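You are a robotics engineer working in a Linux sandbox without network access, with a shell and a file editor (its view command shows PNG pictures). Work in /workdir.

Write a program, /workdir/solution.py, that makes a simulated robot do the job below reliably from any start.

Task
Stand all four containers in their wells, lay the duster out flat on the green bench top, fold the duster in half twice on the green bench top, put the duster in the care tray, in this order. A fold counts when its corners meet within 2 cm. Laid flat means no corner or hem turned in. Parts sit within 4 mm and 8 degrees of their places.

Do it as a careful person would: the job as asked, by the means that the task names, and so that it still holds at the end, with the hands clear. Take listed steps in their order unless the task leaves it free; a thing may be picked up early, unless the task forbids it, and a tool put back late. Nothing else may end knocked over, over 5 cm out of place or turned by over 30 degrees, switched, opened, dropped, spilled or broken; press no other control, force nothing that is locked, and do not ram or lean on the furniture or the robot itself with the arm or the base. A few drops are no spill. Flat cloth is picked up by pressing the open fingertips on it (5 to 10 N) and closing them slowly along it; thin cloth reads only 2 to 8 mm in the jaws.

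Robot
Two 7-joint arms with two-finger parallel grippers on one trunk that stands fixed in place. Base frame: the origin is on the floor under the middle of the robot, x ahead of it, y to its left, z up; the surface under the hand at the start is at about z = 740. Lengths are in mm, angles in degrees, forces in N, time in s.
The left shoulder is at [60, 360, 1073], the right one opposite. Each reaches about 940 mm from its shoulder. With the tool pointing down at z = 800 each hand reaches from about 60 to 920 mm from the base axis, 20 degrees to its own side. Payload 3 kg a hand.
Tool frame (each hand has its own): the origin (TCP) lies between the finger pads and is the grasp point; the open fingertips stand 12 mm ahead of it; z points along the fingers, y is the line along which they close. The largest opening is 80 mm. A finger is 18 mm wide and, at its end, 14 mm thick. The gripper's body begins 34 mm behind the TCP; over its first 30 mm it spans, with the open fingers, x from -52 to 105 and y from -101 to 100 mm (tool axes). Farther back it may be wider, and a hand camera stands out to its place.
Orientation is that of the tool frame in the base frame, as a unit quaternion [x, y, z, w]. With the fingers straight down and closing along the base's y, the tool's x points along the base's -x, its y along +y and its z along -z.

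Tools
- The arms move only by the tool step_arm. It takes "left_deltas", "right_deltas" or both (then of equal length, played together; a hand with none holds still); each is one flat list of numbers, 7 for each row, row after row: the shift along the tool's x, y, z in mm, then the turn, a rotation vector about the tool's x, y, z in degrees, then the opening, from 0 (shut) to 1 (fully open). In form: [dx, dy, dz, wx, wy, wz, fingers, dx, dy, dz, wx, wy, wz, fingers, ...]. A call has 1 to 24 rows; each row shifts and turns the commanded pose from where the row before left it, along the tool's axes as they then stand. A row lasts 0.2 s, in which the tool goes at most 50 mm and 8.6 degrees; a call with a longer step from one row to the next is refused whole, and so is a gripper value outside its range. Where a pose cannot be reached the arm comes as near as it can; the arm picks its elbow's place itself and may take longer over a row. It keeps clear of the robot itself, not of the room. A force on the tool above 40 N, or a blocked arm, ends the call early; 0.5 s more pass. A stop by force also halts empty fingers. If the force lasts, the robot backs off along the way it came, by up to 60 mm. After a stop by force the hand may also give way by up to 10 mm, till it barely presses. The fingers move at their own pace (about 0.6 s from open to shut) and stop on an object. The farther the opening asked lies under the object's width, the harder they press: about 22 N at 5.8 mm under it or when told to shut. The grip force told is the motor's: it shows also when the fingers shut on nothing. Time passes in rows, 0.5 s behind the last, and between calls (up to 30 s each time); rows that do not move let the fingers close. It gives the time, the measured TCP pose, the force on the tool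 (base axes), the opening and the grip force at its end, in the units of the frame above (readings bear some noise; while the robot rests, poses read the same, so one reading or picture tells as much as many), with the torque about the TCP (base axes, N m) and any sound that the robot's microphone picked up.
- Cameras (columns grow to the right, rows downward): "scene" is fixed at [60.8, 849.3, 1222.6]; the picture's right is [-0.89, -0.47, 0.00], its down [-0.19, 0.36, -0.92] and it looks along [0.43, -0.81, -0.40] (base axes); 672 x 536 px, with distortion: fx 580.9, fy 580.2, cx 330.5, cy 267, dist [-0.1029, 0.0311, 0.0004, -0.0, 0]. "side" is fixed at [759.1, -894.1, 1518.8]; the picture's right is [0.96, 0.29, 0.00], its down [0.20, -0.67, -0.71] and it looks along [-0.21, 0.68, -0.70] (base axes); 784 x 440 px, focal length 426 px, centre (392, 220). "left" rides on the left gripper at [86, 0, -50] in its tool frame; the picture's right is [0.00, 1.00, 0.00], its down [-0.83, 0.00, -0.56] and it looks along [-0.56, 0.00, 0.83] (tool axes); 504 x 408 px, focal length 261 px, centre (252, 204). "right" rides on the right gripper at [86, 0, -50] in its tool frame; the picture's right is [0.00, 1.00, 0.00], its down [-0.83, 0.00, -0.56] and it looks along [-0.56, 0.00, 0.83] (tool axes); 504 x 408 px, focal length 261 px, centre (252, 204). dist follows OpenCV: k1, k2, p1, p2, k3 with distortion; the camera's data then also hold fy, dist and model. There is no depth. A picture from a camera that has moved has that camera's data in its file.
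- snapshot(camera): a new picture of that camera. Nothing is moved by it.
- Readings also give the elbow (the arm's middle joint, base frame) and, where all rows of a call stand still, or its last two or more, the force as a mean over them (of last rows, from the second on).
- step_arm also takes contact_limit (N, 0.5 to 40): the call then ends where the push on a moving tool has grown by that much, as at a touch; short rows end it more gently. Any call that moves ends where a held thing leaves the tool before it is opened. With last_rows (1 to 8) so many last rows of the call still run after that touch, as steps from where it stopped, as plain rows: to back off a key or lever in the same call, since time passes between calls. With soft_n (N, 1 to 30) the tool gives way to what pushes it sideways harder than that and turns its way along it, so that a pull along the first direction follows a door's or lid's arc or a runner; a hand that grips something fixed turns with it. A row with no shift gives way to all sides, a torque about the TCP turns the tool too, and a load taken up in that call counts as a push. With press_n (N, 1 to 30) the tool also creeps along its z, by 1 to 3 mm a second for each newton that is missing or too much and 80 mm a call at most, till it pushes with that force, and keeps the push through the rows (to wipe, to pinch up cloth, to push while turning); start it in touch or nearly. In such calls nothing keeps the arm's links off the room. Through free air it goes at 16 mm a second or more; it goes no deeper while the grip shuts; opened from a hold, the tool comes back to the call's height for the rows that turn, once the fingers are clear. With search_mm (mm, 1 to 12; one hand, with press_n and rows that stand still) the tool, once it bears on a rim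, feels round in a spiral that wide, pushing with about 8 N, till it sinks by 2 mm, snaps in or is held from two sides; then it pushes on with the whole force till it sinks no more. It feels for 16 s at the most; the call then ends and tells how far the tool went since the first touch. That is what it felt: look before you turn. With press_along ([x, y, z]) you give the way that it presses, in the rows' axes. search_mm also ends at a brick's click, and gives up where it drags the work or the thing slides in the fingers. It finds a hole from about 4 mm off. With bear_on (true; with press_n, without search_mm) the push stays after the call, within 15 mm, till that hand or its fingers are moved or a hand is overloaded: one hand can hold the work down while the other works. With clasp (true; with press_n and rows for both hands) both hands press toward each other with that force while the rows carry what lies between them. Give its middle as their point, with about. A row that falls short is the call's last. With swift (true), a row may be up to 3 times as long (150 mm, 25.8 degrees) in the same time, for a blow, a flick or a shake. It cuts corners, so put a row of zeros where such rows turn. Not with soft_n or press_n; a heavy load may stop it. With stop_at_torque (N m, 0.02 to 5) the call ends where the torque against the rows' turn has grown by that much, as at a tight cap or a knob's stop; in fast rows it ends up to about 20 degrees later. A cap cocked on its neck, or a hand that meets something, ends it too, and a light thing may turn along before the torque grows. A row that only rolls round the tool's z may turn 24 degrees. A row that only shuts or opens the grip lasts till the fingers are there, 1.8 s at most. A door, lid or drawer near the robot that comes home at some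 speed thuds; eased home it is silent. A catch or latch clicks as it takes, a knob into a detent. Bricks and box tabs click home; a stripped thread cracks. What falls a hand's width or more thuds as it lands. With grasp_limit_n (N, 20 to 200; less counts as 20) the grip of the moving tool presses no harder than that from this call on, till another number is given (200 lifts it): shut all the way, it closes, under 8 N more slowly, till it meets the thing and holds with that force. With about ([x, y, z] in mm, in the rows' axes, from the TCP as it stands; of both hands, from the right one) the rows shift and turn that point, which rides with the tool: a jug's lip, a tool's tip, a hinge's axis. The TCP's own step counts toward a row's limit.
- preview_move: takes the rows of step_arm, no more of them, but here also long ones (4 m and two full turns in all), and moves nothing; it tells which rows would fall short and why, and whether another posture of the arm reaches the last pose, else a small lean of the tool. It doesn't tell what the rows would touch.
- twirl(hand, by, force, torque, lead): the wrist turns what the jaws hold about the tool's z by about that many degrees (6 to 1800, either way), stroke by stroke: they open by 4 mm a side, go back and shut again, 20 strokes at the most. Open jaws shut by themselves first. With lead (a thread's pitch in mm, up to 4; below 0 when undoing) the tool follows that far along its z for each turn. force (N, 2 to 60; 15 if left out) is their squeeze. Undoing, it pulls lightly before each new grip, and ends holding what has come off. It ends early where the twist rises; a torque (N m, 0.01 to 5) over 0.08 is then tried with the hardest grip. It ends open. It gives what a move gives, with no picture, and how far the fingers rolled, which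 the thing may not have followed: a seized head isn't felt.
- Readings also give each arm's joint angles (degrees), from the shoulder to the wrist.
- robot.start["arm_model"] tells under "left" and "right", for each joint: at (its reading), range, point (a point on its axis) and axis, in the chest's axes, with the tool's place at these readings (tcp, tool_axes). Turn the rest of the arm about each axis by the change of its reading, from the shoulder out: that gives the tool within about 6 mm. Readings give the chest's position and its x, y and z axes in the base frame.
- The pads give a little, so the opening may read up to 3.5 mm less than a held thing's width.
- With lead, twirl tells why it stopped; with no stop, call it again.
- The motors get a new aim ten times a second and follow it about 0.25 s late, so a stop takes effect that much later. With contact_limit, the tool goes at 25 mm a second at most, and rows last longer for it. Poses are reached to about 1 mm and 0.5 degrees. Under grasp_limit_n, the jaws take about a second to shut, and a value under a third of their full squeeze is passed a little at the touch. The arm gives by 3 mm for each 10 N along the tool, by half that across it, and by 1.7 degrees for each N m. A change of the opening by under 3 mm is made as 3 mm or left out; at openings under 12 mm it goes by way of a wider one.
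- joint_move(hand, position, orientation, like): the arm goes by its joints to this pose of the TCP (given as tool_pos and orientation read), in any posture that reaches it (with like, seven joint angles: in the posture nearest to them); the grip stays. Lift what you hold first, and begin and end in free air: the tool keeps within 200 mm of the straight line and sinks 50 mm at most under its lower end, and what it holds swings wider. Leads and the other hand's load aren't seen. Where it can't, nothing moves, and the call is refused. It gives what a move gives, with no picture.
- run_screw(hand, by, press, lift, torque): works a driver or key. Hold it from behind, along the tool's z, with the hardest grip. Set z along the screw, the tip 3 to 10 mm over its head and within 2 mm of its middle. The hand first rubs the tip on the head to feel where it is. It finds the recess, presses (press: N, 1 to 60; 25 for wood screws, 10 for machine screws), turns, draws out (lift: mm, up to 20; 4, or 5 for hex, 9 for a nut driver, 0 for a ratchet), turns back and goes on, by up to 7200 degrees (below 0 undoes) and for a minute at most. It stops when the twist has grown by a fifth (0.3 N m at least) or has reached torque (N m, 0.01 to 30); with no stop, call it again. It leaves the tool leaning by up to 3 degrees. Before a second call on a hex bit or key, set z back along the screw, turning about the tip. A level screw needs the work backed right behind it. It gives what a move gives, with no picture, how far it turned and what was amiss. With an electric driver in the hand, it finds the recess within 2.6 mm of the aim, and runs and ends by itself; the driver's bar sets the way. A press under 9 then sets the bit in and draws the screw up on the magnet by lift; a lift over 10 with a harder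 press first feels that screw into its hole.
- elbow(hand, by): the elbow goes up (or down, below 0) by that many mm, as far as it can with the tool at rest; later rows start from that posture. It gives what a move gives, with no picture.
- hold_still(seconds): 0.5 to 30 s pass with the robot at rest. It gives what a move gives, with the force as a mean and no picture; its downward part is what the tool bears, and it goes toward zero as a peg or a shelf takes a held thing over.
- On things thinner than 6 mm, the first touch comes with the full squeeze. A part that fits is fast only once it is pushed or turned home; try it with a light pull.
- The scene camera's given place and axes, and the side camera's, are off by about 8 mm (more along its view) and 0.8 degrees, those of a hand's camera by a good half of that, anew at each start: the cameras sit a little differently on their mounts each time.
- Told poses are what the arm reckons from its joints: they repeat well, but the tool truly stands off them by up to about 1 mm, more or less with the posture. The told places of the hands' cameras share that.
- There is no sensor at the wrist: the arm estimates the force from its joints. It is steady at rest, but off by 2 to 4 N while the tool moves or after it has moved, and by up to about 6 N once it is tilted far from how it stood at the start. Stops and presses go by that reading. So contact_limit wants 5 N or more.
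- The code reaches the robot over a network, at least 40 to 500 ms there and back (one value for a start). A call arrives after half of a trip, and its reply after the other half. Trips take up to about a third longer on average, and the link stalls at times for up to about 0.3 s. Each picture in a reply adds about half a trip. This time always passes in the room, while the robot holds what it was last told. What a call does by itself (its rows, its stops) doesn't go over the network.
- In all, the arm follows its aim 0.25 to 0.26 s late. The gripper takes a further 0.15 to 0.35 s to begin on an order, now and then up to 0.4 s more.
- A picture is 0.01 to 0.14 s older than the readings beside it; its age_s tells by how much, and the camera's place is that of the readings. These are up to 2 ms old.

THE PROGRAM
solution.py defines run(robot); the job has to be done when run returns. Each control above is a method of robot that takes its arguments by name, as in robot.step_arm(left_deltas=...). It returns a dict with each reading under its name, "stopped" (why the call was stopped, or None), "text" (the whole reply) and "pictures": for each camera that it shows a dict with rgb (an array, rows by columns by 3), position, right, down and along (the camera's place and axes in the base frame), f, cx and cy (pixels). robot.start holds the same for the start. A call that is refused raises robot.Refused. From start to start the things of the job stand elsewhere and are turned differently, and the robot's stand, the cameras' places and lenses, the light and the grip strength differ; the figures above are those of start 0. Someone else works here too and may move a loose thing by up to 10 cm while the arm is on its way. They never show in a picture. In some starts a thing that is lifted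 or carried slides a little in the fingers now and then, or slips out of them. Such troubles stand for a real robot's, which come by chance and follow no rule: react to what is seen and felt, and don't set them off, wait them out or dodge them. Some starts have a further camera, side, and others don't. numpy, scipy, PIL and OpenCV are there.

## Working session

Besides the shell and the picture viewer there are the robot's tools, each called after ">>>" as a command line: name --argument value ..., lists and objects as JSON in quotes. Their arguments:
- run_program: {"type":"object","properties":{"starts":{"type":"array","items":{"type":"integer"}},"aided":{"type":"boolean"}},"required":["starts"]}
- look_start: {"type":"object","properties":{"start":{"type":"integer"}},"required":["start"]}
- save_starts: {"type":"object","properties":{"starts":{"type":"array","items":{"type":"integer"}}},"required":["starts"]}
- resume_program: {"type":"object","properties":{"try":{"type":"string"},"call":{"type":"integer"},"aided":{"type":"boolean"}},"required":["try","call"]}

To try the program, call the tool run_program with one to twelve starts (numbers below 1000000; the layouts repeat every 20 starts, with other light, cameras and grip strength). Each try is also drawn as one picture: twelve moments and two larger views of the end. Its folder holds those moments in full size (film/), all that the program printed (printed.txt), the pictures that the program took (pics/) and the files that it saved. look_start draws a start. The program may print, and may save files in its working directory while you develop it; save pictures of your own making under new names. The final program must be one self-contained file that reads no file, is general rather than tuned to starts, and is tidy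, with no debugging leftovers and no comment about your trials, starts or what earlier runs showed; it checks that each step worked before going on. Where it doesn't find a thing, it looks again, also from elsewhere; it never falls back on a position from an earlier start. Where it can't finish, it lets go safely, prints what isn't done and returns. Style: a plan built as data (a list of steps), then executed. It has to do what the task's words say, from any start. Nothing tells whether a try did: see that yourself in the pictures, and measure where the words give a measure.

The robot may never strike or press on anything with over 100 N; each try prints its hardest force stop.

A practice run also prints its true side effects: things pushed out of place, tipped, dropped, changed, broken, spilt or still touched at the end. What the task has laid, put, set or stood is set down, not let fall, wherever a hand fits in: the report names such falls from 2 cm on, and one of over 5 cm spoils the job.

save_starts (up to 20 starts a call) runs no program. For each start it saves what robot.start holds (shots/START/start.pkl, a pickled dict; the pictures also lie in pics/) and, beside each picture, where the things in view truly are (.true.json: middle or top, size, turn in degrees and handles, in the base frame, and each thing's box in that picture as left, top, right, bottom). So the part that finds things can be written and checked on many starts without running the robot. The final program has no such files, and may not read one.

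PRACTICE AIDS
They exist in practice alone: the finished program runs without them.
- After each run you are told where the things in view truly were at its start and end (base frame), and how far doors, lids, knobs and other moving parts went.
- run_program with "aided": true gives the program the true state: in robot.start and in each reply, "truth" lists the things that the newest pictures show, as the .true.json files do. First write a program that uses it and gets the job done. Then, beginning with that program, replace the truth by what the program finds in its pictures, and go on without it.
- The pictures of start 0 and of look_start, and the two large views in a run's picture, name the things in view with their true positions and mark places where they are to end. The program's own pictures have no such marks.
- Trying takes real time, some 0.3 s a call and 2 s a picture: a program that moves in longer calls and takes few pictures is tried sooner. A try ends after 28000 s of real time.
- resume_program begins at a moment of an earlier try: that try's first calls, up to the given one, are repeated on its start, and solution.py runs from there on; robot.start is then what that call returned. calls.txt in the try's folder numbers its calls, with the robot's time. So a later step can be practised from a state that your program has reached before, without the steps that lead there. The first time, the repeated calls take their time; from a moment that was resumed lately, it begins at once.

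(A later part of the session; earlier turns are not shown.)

>>> run_program --starts '[200,201,202,203,204,205,206,207,208,209,210,211]'

```text
start 200: the program ran to its end; ended at 2429 s after 1159 calls; force stops 0; side effects: none; picture: runs/116_start200/film.png
truly, at the start (base frame, mm): light oil bottle middle [456.0, 219.0, 790.0], turned 82.0 degrees; metal polish pot middle [644.0, 215.0, 766.0], turned 172.0 degrees; grease tub middle [714.0, 143.0, 770.0], turned -115.0 degrees; wax stick middle [619.0, 290.0, 771.0], turned -155.0 degrees; duster middle [683.0, -21.0, 762.0], its own corners [[680.0, -34.0, 741.0], [673.0, 83.0, 741.0], [684.0, 33.0, 828.0], [671.0, -164.0, 743.0]], 22% lying open; green bench top top [660.0, -35.0, 740.0], turned 90.0 degrees; care tray top [554.0, -350.0, 748.0], turned 90.0 degrees; care tray middle [585.0, -350.0, 754.0], turned -90.0 degrees
truly, at the end (base frame, mm): light oil bottle middle [700.0, -265.0, 798.0], turned 139.0 degrees; metal polish pot middle [701.0, -325.0, 774.0], turned -129.0 degrees; grease tub middle [701.0, -389.0, 778.0], turned -39.0 degrees; wax stick middle [701.0, -439.0, 779.0], turned -95.0 degrees; duster middle [554.0, -349.0, 752.0], its own corners [[485.0, -420.0, 749.0], [484.0, -420.0, 759.0], [475.0, -423.0, 756.0], [483.0, -424.0, 755.0]], 27% lying open; green bench top top [660.0, -35.0, 740.0], turned 90.0 degrees; care tray top [554.0, -350.0, 748.0], turned 90.0 degrees; care tray middle [585.0, -350.0, 754.0], turned -90.0 degrees
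truly, parts that move: light switch rocker turns from -7 (shut) to 7 (open) degrees: 7 at the start, 7 to 7 on the way, 7 at the end
done: survey the bench
done: stand the wax stick in its well
done: stand the grease tub in its well
done: stand the polish pot in its well
done: stand the oil bottle in its well
done: lay the duster flat
setback in 'fold the duster in half': the duster is not neatly folded in half
setback in 'lay the duster flat': the duster is not between the fingers
done: lay the duster flat
setback in 'fold the duster in half': the duster is not neatly folded in half
done: lay the duster flat
done: fold the duster in half
done: fold the duster in half again
done: put the duster in the tray
done: check the wells and take the hands away

start 201: the program ran to its end; ended at 1244 s after 527 calls; force stops 0; side effects: none; picture: runs/116_start201/film.png
truly, at the start (base frame, mm): light oil bottle middle [851.0, -31.0, 790.0], turned 176.0 degrees; metal polish pot middle [637.0, 99.0, 766.0], turned 54.0 degrees; grease tub middle [544.0, 158.0, 770.0], turned -142.0 degrees; wax stick middle [774.0, 178.0, 771.0], turned 126.0 degrees; duster middle [619.0, -190.0, 760.0], its own corners [[599.0, -209.0, 741.0], [644.0, -82.0, 760.0], [607.0, -130.0, 815.0], [544.0, -329.0, 741.0]], 28% lying open; green bench top top [710.0, -185.0, 740.0], turned 90.0 degrees; care tray top [604.0, -500.0, 748.0], turned 90.0 degrees; care tray middle [635.0, -500.0, 754.0], turned -90.0 degrees; light switch rocker middle [983.0, 100.0, 1193.0], turned to 7.0 degrees (shut -7.0, open 7.0)
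truly, at the end (base frame, mm): light oil bottle middle [751.0, -414.0, 798.0], turned -124.0 degrees; metal polish pot middle [752.0, -475.0, 774.0], turned 114.0 degrees; grease tub middle [751.0, -539.0, 778.0], turned -82.0 degrees; wax stick middle [752.0, -590.0, 779.0], turned -174.0 degrees; duster middle [599.0, -504.0, 752.0], its own corners [[527.0, -579.0, 760.0], [521.0, -578.0, 753.0], [529.0, -574.0, 751.0], [530.0, -573.0, 749.0]], 26% lying open; green bench top top [710.0, -185.0, 740.0], turned 90.0 degrees; care tray top [604.0, -500.0, 748.0], turned 90.0 degrees; care tray middle [635.0, -500.0, 754.0], turned -90.0 degrees
truly, parts that move: light switch rocker turns from -7 (shut) to 7 (open) degrees: 7 at the start, 7 to 7 on the way, 7 at the end; door lever turns from 0 (shut) to 40 (open) degrees: -0 at the start, -0 to -0 on the way, -0 at the end
done: survey the bench
done: stand the wax stick in its well
done: stand the grease tub in its well
done: stand the polish pot in its well
done: stand the oil bottle in its well
done: lay the duster flat
done: fold the duster in half
done: fold the duster in half again
done: put the duster in the tray
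done: check the wells and take the hands away

start 202: the program ran to its end; ended at 640 s after 352 calls; force stops 0; side effects: none; picture: runs/116_start202/film.png
truly, at the start (base frame, mm): light oil bottle middle [724.0, 92.0, 790.0], turned 89.0 degrees; metal polish pot middle [738.0, 249.0, 766.0], turned 177.0 degrees; grease tub middle [628.0, 368.0, 770.0], turned -148.0 degrees; wax stick middle [849.0, 319.0, 771.0], turned 95.0 degrees; duster middle [623.0, -22.0, 762.0], its own corners [[635.0, -32.0, 741.0], [619.0, 79.0, 759.0], [557.0, -14.0, 764.0], [560.0, -130.0, 741.0]], 25% lying open; green bench top top [710.0, -85.0, 740.0], turned 90.0 degrees; care tray top [604.0, -400.0, 748.0], turned 90.0 degrees; care tray middle [635.0, -400.0, 754.0], turned -90.0 degrees
truly, at the end (base frame, mm): light oil bottle middle [750.0, -314.0, 798.0], turned 179.0 degrees; metal polish pot middle [751.0, -375.0, 774.0], turned -124.0 degrees; grease tub middle [751.0, -438.0, 778.0], turned -77.0 degrees; wax stick middle [751.0, -491.0, 779.0], turned 170.0 degrees; duster middle [600.0, -399.0, 752.0], its own corners [[524.0, -469.0, 752.0], [529.0, -469.0, 756.0], [529.0, -469.0, 749.0], [524.0, -469.0, 751.0]], 25% lying open; green bench top top [710.0, -85.0, 740.0], turned 90.0 degrees; care tray top [604.0, -400.0, 748.0], turned 90.0 degrees; care tray middle [635.0, -400.0, 754.0], turned -90.0 degrees
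truly, parts that move: light switch rocker turns from -7 (shut) to 7 (open) degrees: 7 at the start, 7 to 7 on the way, 7 at the end; door lever turns from 0 (shut) to 40 (open) degrees: -0 at the start, -0 to -0 on the way, -0 at the end
done: survey the bench
done: stand the wax stick in its well
setback in 'stand the grease tub in its well': the fingers missed the grease tub
done: stand the grease tub in its well
done: stand the polish pot in its well
done: stand the oil bottle in its well
done: lay the duster flat
done: fold the duster in half
done: fold the duster in half again
done: put the duster in the tray
done: check the wells and take the hands away

start 203: the program ran to its end; ended at 560 s after 296 calls; force stops 0; side effects: none; picture: runs/116_start203/film.png
truly, at the start (base frame, mm): light oil bottle middle [431.0, 213.0, 790.0], turned 125.0 degrees; metal polish pot middle [565.0, 245.0, 766.0], turned 54.0 degrees; grease tub middle [511.0, 173.0, 770.0], turned 51.0 degrees; wax stick middle [492.0, 292.0, 771.0], turned 92.0 degrees; duster middle [537.0, -42.0, 763.0], its own corners [[534.0, -47.0, 741.0], [532.0, 65.0, 741.0], [566.0, -43.0, 794.0], [541.0, -186.0, 741.0]], 20% lying open; green bench top top [610.0, -35.0, 740.0], turned 90.0 degrees; care tray top [504.0, -350.0, 748.0], turned 90.0 degrees; care tray middle [535.0, -350.0, 754.0], turned -90.0 degrees
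truly, at the end (base frame, mm): light oil bottle middle [652.0, -265.0, 798.0], turned -176.0 degrees; metal polish pot middle [652.0, -326.0, 774.0], turned -157.0 degrees; grease tub middle [651.0, -388.0, 778.0], turned -9.0 degrees; wax stick middle [651.0, -439.0, 779.0], turned -133.0 degrees; duster middle [502.0, -350.0, 752.0], its own corners [[441.0, -423.0, 749.0], [435.0, -429.0, 754.0], [429.0, -429.0, 752.0], [435.0, -426.0, 751.0]], 27% lying open; green bench top top [610.0, -35.0, 740.0], turned 90.0 degrees; care tray top [504.0, -350.0, 748.0], turned 90.0 degrees; care tray middle [535.0, -350.0, 754.0], turned -90.0 degrees
truly, parts that move: light switch rocker turns from -7 (shut) to 7 (open) degrees: 7 at the start, 7 to 7 on the way, 7 at the end
done: survey the bench
done: stand the wax stick in its well
done: stand the grease tub in its well
done: stand the polish pot in its well
done: stand the oil bottle in its well
done: lay the duster flat
done: fold the duster in half
done: fold the duster in half again
done: put the duster in the tray
done: check the wells and take the hands away

start 204: the program ran to its end; ended at 766 s after 330 calls; force stops 0; side effects: none; picture: runs/116_start204/film.png
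truly, at the start (base frame, mm): light oil bottle middle [764.0, 28.0, 790.0], turned -125.0 degrees; metal polish pot middle [679.0, 311.0, 766.0], turned -30.0 degrees; grease tub middle [585.0, 169.0, 770.0], turned 25.0 degrees; wax stick middle [575.0, 347.0, 771.0], turned -132.0 degrees; duster middle [690.0, -43.0, 760.0], its own corners [[676.0, -68.0, 741.0], [673.0, 66.0, 742.0], [662.0, -48.0, 817.0], [657.0, -173.0, 741.0]], 23% lying open; green bench top top [660.0, -35.0, 740.0], turned 90.0 degrees; care tray top [554.0, -350.0, 748.0], turned 90.0 degrees; light switch rocker middle [933.0, 250.0, 1193.0], turned to 7.0 degrees (shut -7.0, open 7.0); care tray middle [585.0, -350.0, 754.0], turned -90.0 degrees
truly, at the end (base frame, mm): light oil bottle middle [700.0, -265.0, 798.0], turned -66.0 degrees; metal polish pot middle [702.0, -326.0, 774.0], turned 30.0 degrees; grease tub middle [702.0, -388.0, 778.0], turned 86.0 degrees; wax stick middle [701.0, -440.0, 779.0], turned -72.0 degrees; duster middle [550.0, -349.0, 751.0], its own corners [[478.0, -419.0, 751.0], [477.0, -419.0, 749.0], [483.0, -424.0, 753.0], [473.0, -423.0, 752.0]], 27% lying open; green bench top top [660.0, -35.0, 740.0], turned 90.0 degrees; care tray top [554.0, -350.0, 748.0], turned 90.0 degrees; care tray middle [585.0, -350.0, 754.0], turned -90.0 degrees
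truly, parts that move: light switch rocker turns from -7 (shut) to 7 (open) degrees: 7 at the start, 7 to 7 on the way, 7 at the end; door lever turns from 0 (shut) to 40 (open) degrees: -0 at the start, -0 to -0 on the way, -0 at the end
done: survey the bench
done: stand the wax stick in its well
done: stand the grease tub in its well
done: stand the polish pot in its well
done: stand the oil bottle in its well
done: lay the duster flat
done: fold the duster in half
done: fold the duster in half again
done: put the duster in the tray
done: check the wells and take the hands away

start 205: the program ran to its end; ended at 1374 s after 601 calls; force stops 1, the hardest at 45 N; side effects: none; picture: runs/116_start205/film.png
truly, at the start (base frame, mm): light oil bottle middle [650.0, 102.0, 790.0], turned 170.0 degrees; metal polish pot middle [525.0, 107.0, 766.0], turned 37.0 degrees; grease tub middle [454.0, 193.0, 770.0], turned -146.0 degrees; wax stick middle [626.0, 253.0, 771.0], turned 136.0 degrees; duster middle [580.0, -127.0, 760.0], its own corners [[589.0, -156.0, 741.0], [545.0, -23.0, 756.0], [478.0, -142.0, 755.0], [599.0, -272.0, 741.0]], 29% lying open; green bench top top [610.0, -85.0, 740.0], turned 90.0 degrees; care tray top [504.0, -400.0, 748.0], turned 90.0 degrees; care tray middle [535.0, -400.0, 754.0], turned -90.0 degrees; light switch rocker middle [884.0, 200.0, 1193.0], turned to 7.0 degrees (shut -7.0, open 7.0)
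truly, at the end (base frame, mm): light oil bottle middle [651.0, -314.0, 798.0], turned -131.0 degrees; metal polish pot middle [651.0, -376.0, 774.0], turned 96.0 degrees; grease tub middle [650.0, -439.0, 778.0], turned -86.0 degrees; wax stick middle [650.0, -490.0, 779.0], turned -165.0 degrees; duster middle [501.0, -397.0, 753.0], its own corners [[431.0, -477.0, 760.0], [444.0, -469.0, 749.0], [442.0, -475.0, 751.0], [423.0, -475.0, 751.0]], 27% lying open; green bench top top [610.0, -85.0, 740.0], turned 90.0 degrees; care tray top [504.0, -400.0, 748.0], turned 90.0 degrees; care tray middle [535.0, -400.0, 754.0], turned -90.0 degrees
truly, parts that move: light switch rocker turns from -7 (shut) to 7 (open) degrees: 7 at the start, 7 to 7 on the way, 7 at the end; door lever turns from 0 (shut) to 40 (open) degrees: -0 at the start, -0 to -0 on the way, -0 at the end
done: survey the bench
done: stand the wax stick in its well
done: stand the grease tub in its well
done: stand the polish pot in its well
done: stand the oil bottle in its well
setback in 'lay the duster flat': the duster is not between the fingers
setback in 'lay the duster flat': the duster is not between the fingers
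setback in 'lay the duster flat': stopped in row 3 (right hand): the force on the tool passed its limit at 45 N (the readings are from after the stop); the commanded pose is now the measured one
done: lay the duster flat
done: fold the duster in half
done: fold the duster in half again
done: put the duster in the tray
done: check the wells and take the hands away

start 206: the program ran to its end; ended at 889 s after 410 calls; force stops 1, the hardest at 40 N; side effects: none; picture: runs/116_start206/film.png
truly, at the start (base frame, mm): light oil bottle middle [471.0, 353.0, 790.0], turned -15.0 degrees; metal polish pot middle [719.0, 236.0, 766.0], turned 93.0 degrees; grease tub middle [542.0, 301.0, 770.0], turned 130.0 degrees; wax stick middle [667.0, 89.0, 771.0], turned 21.0 degrees; duster middle [531.0, -43.0, 762.0], its own corners [[536.0, -38.0, 741.0], [556.0, 53.0, 742.0], [479.0, 22.0, 797.0], [476.0, -145.0, 741.0]], 25% lying open; green bench top top [560.0, -35.0, 740.0], turned 90.0 degrees; care tray top [454.0, -350.0, 748.0], turned 90.0 degrees; light switch rocker middle [834.0, 250.0, 1193.0], turned to 7.0 degrees (shut -7.0, open 7.0); care tray middle [485.0, -350.0, 754.0], turned -90.0 degrees
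truly, at the end (base frame, mm): light oil bottle middle [601.0, -264.0, 798.0], turned 44.0 degrees; metal polish pot middle [601.0, -326.0, 774.0], turned 123.0 degrees; grease tub middle [601.0, -388.0, 778.0], turned -4.0 degrees; wax stick middle [602.0, -440.0, 779.0], turned 81.0 degrees; duster middle [445.0, -351.0, 752.0], its own corners [[382.0, -429.0, 761.0], [378.0, -422.0, 749.0], [377.0, -425.0, 751.0], [374.0, -430.0, 752.0]], 27% lying open; green bench top top [560.0, -35.0, 740.0], turned 90.0 degrees; care tray top [454.0, -350.0, 748.0], turned 90.0 degrees; care tray middle [485.0, -350.0, 754.0], turned -90.0 degrees
truly, parts that move: light switch rocker turns from -7 (shut) to 7 (open) degrees: 7 at the start, 7 to 7 on the way, 7 at the end; door lever turns from 0 (shut) to 40 (open) degrees: -0 at the start, -0 to -0 on the way, -0 at the end
done: survey the bench
done: stand the wax stick in its well
done: stand the grease tub in its well
done: stand the polish pot in its well
done: stand the oil bottle in its well
done: lay the duster flat
done: fold the duster in half
done: fold the duster in half again
done: put the duster in the tray
done: check the wells and take the hands away

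start 207: the program ran to its end; ended at 732 s after 355 calls; force stops 0; side effects: none; picture: runs/116_start207/film.png
truly, at the start (base frame, mm): light oil bottle middle [576.0, 304.0, 790.0], turned 157.0 degrees; metal polish pot middle [477.0, 134.0, 766.0], turned -112.0 degrees; grease tub middle [718.0, 325.0, 770.0], turned 40.0 degrees; wax stick middle [462.0, 318.0, 771.0], turned 144.0 degrees; duster middle [722.0, 7.0, 760.0], its own corners [[716.0, -11.0, 741.0], [654.0, 100.0, 761.0], [659.0, -18.0, 784.0], [776.0, -125.0, 741.0]], 25% lying open; green bench top top [660.0, -35.0, 740.0], turned 90.0 degrees; care tray top [554.0, -350.0, 748.0], turned 90.0 degrees; light switch rocker middle [933.0, 250.0, 1193.0], turned to 7.0 degrees (shut -7.0, open 7.0); care tray middle [585.0, -350.0, 754.0], turned -90.0 degrees
truly, at the end (base frame, mm): light oil bottle middle [700.0, -264.0, 798.0], turned -144.0 degrees; metal polish pot middle [701.0, -326.0, 774.0], turned -52.0 degrees; grease tub middle [701.0, -389.0, 778.0], turned 70.0 degrees; wax stick middle [702.0, -441.0, 779.0], turned -156.0 degrees; duster middle [554.0, -349.0, 752.0], its own corners [[482.0, -421.0, 751.0], [474.0, -419.0, 751.0], [482.0, -419.0, 754.0], [483.0, -421.0, 749.0]], 27% lying open; green bench top top [660.0, -35.0, 740.0], turned 90.0 degrees; care tray top [554.0, -350.0, 748.0], turned 90.0 degrees; care tray middle [585.0, -350.0, 754.0], turned -90.0 degrees
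truly, parts that move: light switch rocker turns from -7 (shut) to 7 (open) degrees: 7 at the start, 7 to 7 on the way, 7 at the end; door lever turns from 0 (shut) to 40 (open) degrees: -0 at the start, -0 to -0 on the way, -0 at the end
done: survey the bench
done: stand the wax stick in its well
done: stand the grease tub in its well
done: stand the polish pot in its well
done: stand the oil bottle in its well
done: lay the duster flat
done: fold the duster in half
done: fold the duster in half again
done: put the duster in the tray
done: check the wells and take the hands away

start 208: the program ran to its end; ended at 1321 s after 658 calls; force stops 0; side effects: none; picture: runs/116_start208/film.png
truly, at the start (base frame, mm): light oil bottle middle [502.0, 114.0, 790.0], turned -48.0 degrees; metal polish pot middle [508.0, 230.0, 766.0], turned 151.0 degrees; grease tub middle [682.0, 308.0, 770.0], turned -42.0 degrees; wax stick middle [721.0, 165.0, 771.0], turned -157.0 degrees; duster middle [681.0, -52.0, 761.0], its own corners [[685.0, -46.0, 741.0], [701.0, 64.0, 762.0], [615.0, -30.0, 765.0], [614.0, -166.0, 741.0]], 25% lying open; green bench top top [710.0, -35.0, 740.0], turned 90.0 degrees; care tray top [604.0, -350.0, 748.0], turned 90.0 degrees; care tray middle [635.0, -350.0, 754.0], turned -90.0 degrees; light switch rocker middle [983.0, 250.0, 1193.0], turned to 7.0 degrees (shut -7.0, open 7.0)
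truly, at the end (base frame, mm): light oil bottle middle [750.0, -265.0, 798.0], turned 27.0 degrees; metal polish pot middle [752.0, -326.0, 774.0], turned -68.0 degrees; grease tub middle [752.0, -389.0, 778.0], turned 34.0 degrees; wax stick middle [750.0, -439.0, 779.0], turned 90.0 degrees; duster middle [598.0, -355.0, 752.0], its own corners [[529.0, -437.0, 750.0], [542.0, -438.0, 755.0], [533.0, -430.0, 749.0], [535.0, -433.0, 749.0]], 27% lying open; green bench top top [710.0, -35.0, 740.0], turned 90.0 degrees; care tray top [604.0, -350.0, 748.0], turned 90.0 degrees; care tray middle [635.0, -350.0, 754.0], turned -90.0 degrees
truly, parts that move: light switch rocker turns from -7 (shut) to 7 (open) degrees: 7 at the start, 7 to 7 on the way, 7 at the end; door lever turns from 0 (shut) to 40 (open) degrees: -0 at the start, -0 to -0 on the way, -0 at the end
done: survey the bench
setback in 'stand the wax stick in its well': stopped in row 10 (right hand): the held thing left the tool; the commanded pose is now the measured one
done: stand the wax stick in its well
done: stand the grease tub in its well
setback in 'stand the polish pot in its well': stopped in row 5 (right hand): the held thing left the tool; the commanded pose is now the measured one
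done: stand the polish pot in its well
done: stand the oil bottle in its well
setback in 'lay the duster flat': the duster is not between the fingers
done: lay the duster flat
done: fold the duster in half
done: fold the duster in half again
done: put the duster in the tray
done: check the wells and take the hands away

start 209: the program ran to its end; ended at 832 s after 444 calls; force stops 0; side effects: none; picture: runs/116_start209/film.png
truly, at the start (base frame, mm): light oil bottle middle [607.0, 134.0, 790.0], turned 134.0 degrees; metal polish pot middle [459.0, 112.0, 766.0], turned -66.0 degrees; grease tub middle [557.0, 300.0, 770.0], turned 41.0 degrees; wax stick middle [574.0, 221.0, 771.0], turned 73.0 degrees; duster middle [534.0, -99.0, 764.0], its own corners [[530.0, -96.0, 741.0], [477.0, 2.0, 760.0], [475.0, -70.0, 821.0], [551.0, -222.0, 741.0]], 24% lying open; green bench top top [610.0, -85.0, 740.0], turned 90.0 degrees; care tray top [504.0, -400.0, 748.0], turned 90.0 degrees; light switch rocker middle [884.0, 200.0, 1193.0], turned to 7.0 degrees (shut -7.0, open 7.0); care tray middle [535.0, -400.0, 754.0], turned -90.0 degrees
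truly, at the end (base frame, mm): light oil bottle middle [642.0, -316.0, 798.0], turned -151.0 degrees; metal polish pot middle [643.0, -377.0, 774.0], turned 85.0 degrees; grease tub middle [642.0, -440.0, 778.0], turned 135.0 degrees; wax stick middle [643.0, -492.0, 779.0], turned -151.0 degrees; duster middle [494.0, -401.0, 752.0], its own corners [[424.0, -473.0, 749.0], [421.0, -472.0, 754.0], [415.0, -472.0, 752.0], [420.0, -474.0, 751.0]], 27% lying open; green bench top top [610.0, -85.0, 740.0], turned 90.0 degrees; care tray top [495.0, -402.0, 748.0], turned 90.0 degrees; care tray middle [526.0, -402.0, 754.0], turned -90.0 degrees
truly, parts that move: light switch rocker turns from -7 (shut) to 7 (open) degrees: 7 at the start, 7 to 7 on the way, 7 at the end; door lever turns from 0 (shut) to 40 (open) degrees: -0 at the start, -0 to -0 on the way, -0 at the end
done: survey the bench
done: stand the wax stick in its well
setback in 'stand the grease tub in its well': stopped in row 5 (right hand): the held thing left the tool; the commanded pose is now the measured one
done: stand the grease tub in its well
setback in 'stand the polish pot in its well': stopped in row 5 (right hand): the held thing left the tool; the commanded pose is now the measured one
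setback in 'stand the polish pot in its well': stopped in row 3 (right hand): the held thing left the tool; the commanded pose is now the measured one
setback in 'stand the polish pot in its well': the polish pot is not seen in its well
done: stand the polish pot in its well
done: stand the oil bottle in its well
done: lay the duster flat
done: fold the duster in half
done: fold the duster in half again
done: put the duster in the tray
done: check the wells and take the hands away

start 210: the program ran to its end; ended at 862 s after 395 calls; force stops 0; side effects: none; picture: runs/116_start210/film.png
truly, at the start (base frame, mm): light oil bottle middle [566.0, 318.0, 790.0], turned 95.0 degrees; metal polish pot middle [846.0, 338.0, 766.0], turned 124.0 degrees; grease tub middle [640.0, 208.0, 770.0], turned -62.0 degrees; wax stick middle [588.0, 207.0, 771.0], turned 99.0 degrees; duster middle [719.0, -20.0, 766.0], its own corners [[724.0, -31.0, 741.0], [698.0, 58.0, 741.0], [686.0, 34.0, 830.0], [701.0, -147.0, 741.0]], 22% lying open; care tray top [654.0, -350.0, 748.0], turned 90.0 degrees; care tray middle [685.0, -350.0, 754.0], turned -90.0 degrees
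truly, at the end (base frame, mm): light oil bottle middle [802.0, -264.0, 798.0], turned 154.0 degrees; metal polish pot middle [802.0, -327.0, 774.0], turned 170.0 degrees; grease tub middle [803.0, -389.0, 778.0], turned -1.0 degrees; wax stick middle [802.0, -440.0, 779.0], turned 54.0 degrees; duster middle [649.0, -352.0, 752.0], its own corners [[589.0, -426.0, 749.0], [580.0, -426.0, 756.0], [574.0, -429.0, 757.0], [576.0, -426.0, 764.0]], 26% lying open; green bench top top [760.0, -35.0, 740.0], turned 90.0 degrees; care tray top [655.0, -350.0, 748.0], turned 90.0 degrees
truly, parts that move: light switch rocker turns from -7 (shut) to 7 (open) degrees: 7 at the start, 7 to 7 on the way, 7 at the end
done: survey the bench
done: stand the wax stick in its well
done: stand the grease tub in its well
done: stand the polish pot in its well
done: stand the oil bottle in its well
done: lay the duster flat
done: fold the duster in half
done: fold the duster in half again
done: put the duster in the tray
done: check the wells and take the hands away

start 211: the program ran to its end; ended at 874 s after 353 calls; force stops 0; side effects: none; picture: runs/116_start211/film.png
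truly, at the start (base frame, mm): light oil bottle middle [458.0, 221.0, 790.0], turned 30.0 degrees; metal polish pot middle [669.0, 98.0, 766.0], turned 154.0 degrees; grease tub middle [362.0, 103.0, 770.0], turned 163.0 degrees; wax stick middle [516.0, 335.0, 771.0], turned 111.0 degrees; duster middle [474.0, -82.0, 761.0], its own corners [[478.0, -98.0, 741.0], [426.0, 14.0, 745.0], [416.0, -124.0, 751.0], [545.0, -225.0, 741.0]], 27% lying open; green bench top top [510.0, -85.0, 740.0], turned 90.0 degrees; care tray top [404.0, -400.0, 748.0], turned 90.0 degrees; light switch rocker middle [784.0, 200.0, 1193.0], turned to 7.0 degrees (shut -7.0, open 7.0); care tray middle [435.0, -400.0, 754.0], turned -90.0 degrees
truly, at the end (base frame, mm): light oil bottle middle [550.0, -314.0, 798.0], turned 90.0 degrees; metal polish pot middle [551.0, -376.0, 774.0], turned -115.0 degrees; grease tub middle [550.0, -438.0, 778.0], turned -136.0 degrees; wax stick middle [550.0, -490.0, 779.0], turned -159.0 degrees; duster middle [390.0, -396.0, 751.0], its own corners [[324.0, -478.0, 751.0], [329.0, -477.0, 749.0], [329.0, -476.0, 754.0], [320.0, -478.0, 752.0]], 27% lying open; green bench top top [510.0, -85.0, 740.0], turned 90.0 degrees; care tray top [404.0, -400.0, 748.0], turned 90.0 degrees; care tray middle [435.0, -400.0, 754.0], turned -90.0 degrees
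truly, parts that move: light switch rocker turns from -7 (shut) to 7 (open) degrees: 7 at the start, 7 to 7 on the way, 7 at the end; door lever turns from 0 (shut) to 40 (open) degrees: -0 at the start, -0 to -0 on the way, -0 at the end
done: survey the bench
done: stand the wax stick in its well
done: stand the grease tub in its well
done: stand the polish pot in its well
done: stand the oil bottle in its well
done: lay the duster flat
done: fold the duster in half
done: fold the duster in half again
done: put the duster in the tray
done: check the wells and take the hands away
```

```bash
cd /workdir; cp -r src dev/src_116; cp solution.py dev/solution_116.py; ls runs/116_start205 | head; for d in runs/116_start2*; do echo $d $(ls $d/pics | wc -l) $(stat -c %y $d/film.png); done
```

```text
calls.txt
film
film.png
pics
printed.txt
solution.py
runs/116_start200 584 1970-01-01 00:00:00.000000000 +0000
runs/116_start201 274 1970-01-01 00:00:00.000000000 +0000
runs/116_start202 202 1970-01-01 00:00:00.000000000 +0000
runs/116_start203 170 1970-01-01 00:00:00.000000000 +0000
runs/116_start204 186 1970-01-01 00:00:00.000000000 +0000
runs/116_start205 326 1970-01-01 00:00:00.000000000 +0000
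runs/116_start206 222 1970-01-01 00:00:00.000000000 +0000
runs/116_start207 194 1970-01-01 00:00:00.000000000 +0000
runs/116_start208 344 1970-01-01 00:00:00.000000000 +0000
runs/116_start209 258 1970-01-01 00:00:00.000000000 +0000
runs/116_start210 222 1970-01-01 00:00:00.000000000 +0000
runs/116_start211 174 1970-01-01 00:00:00.000000000 +0000
```

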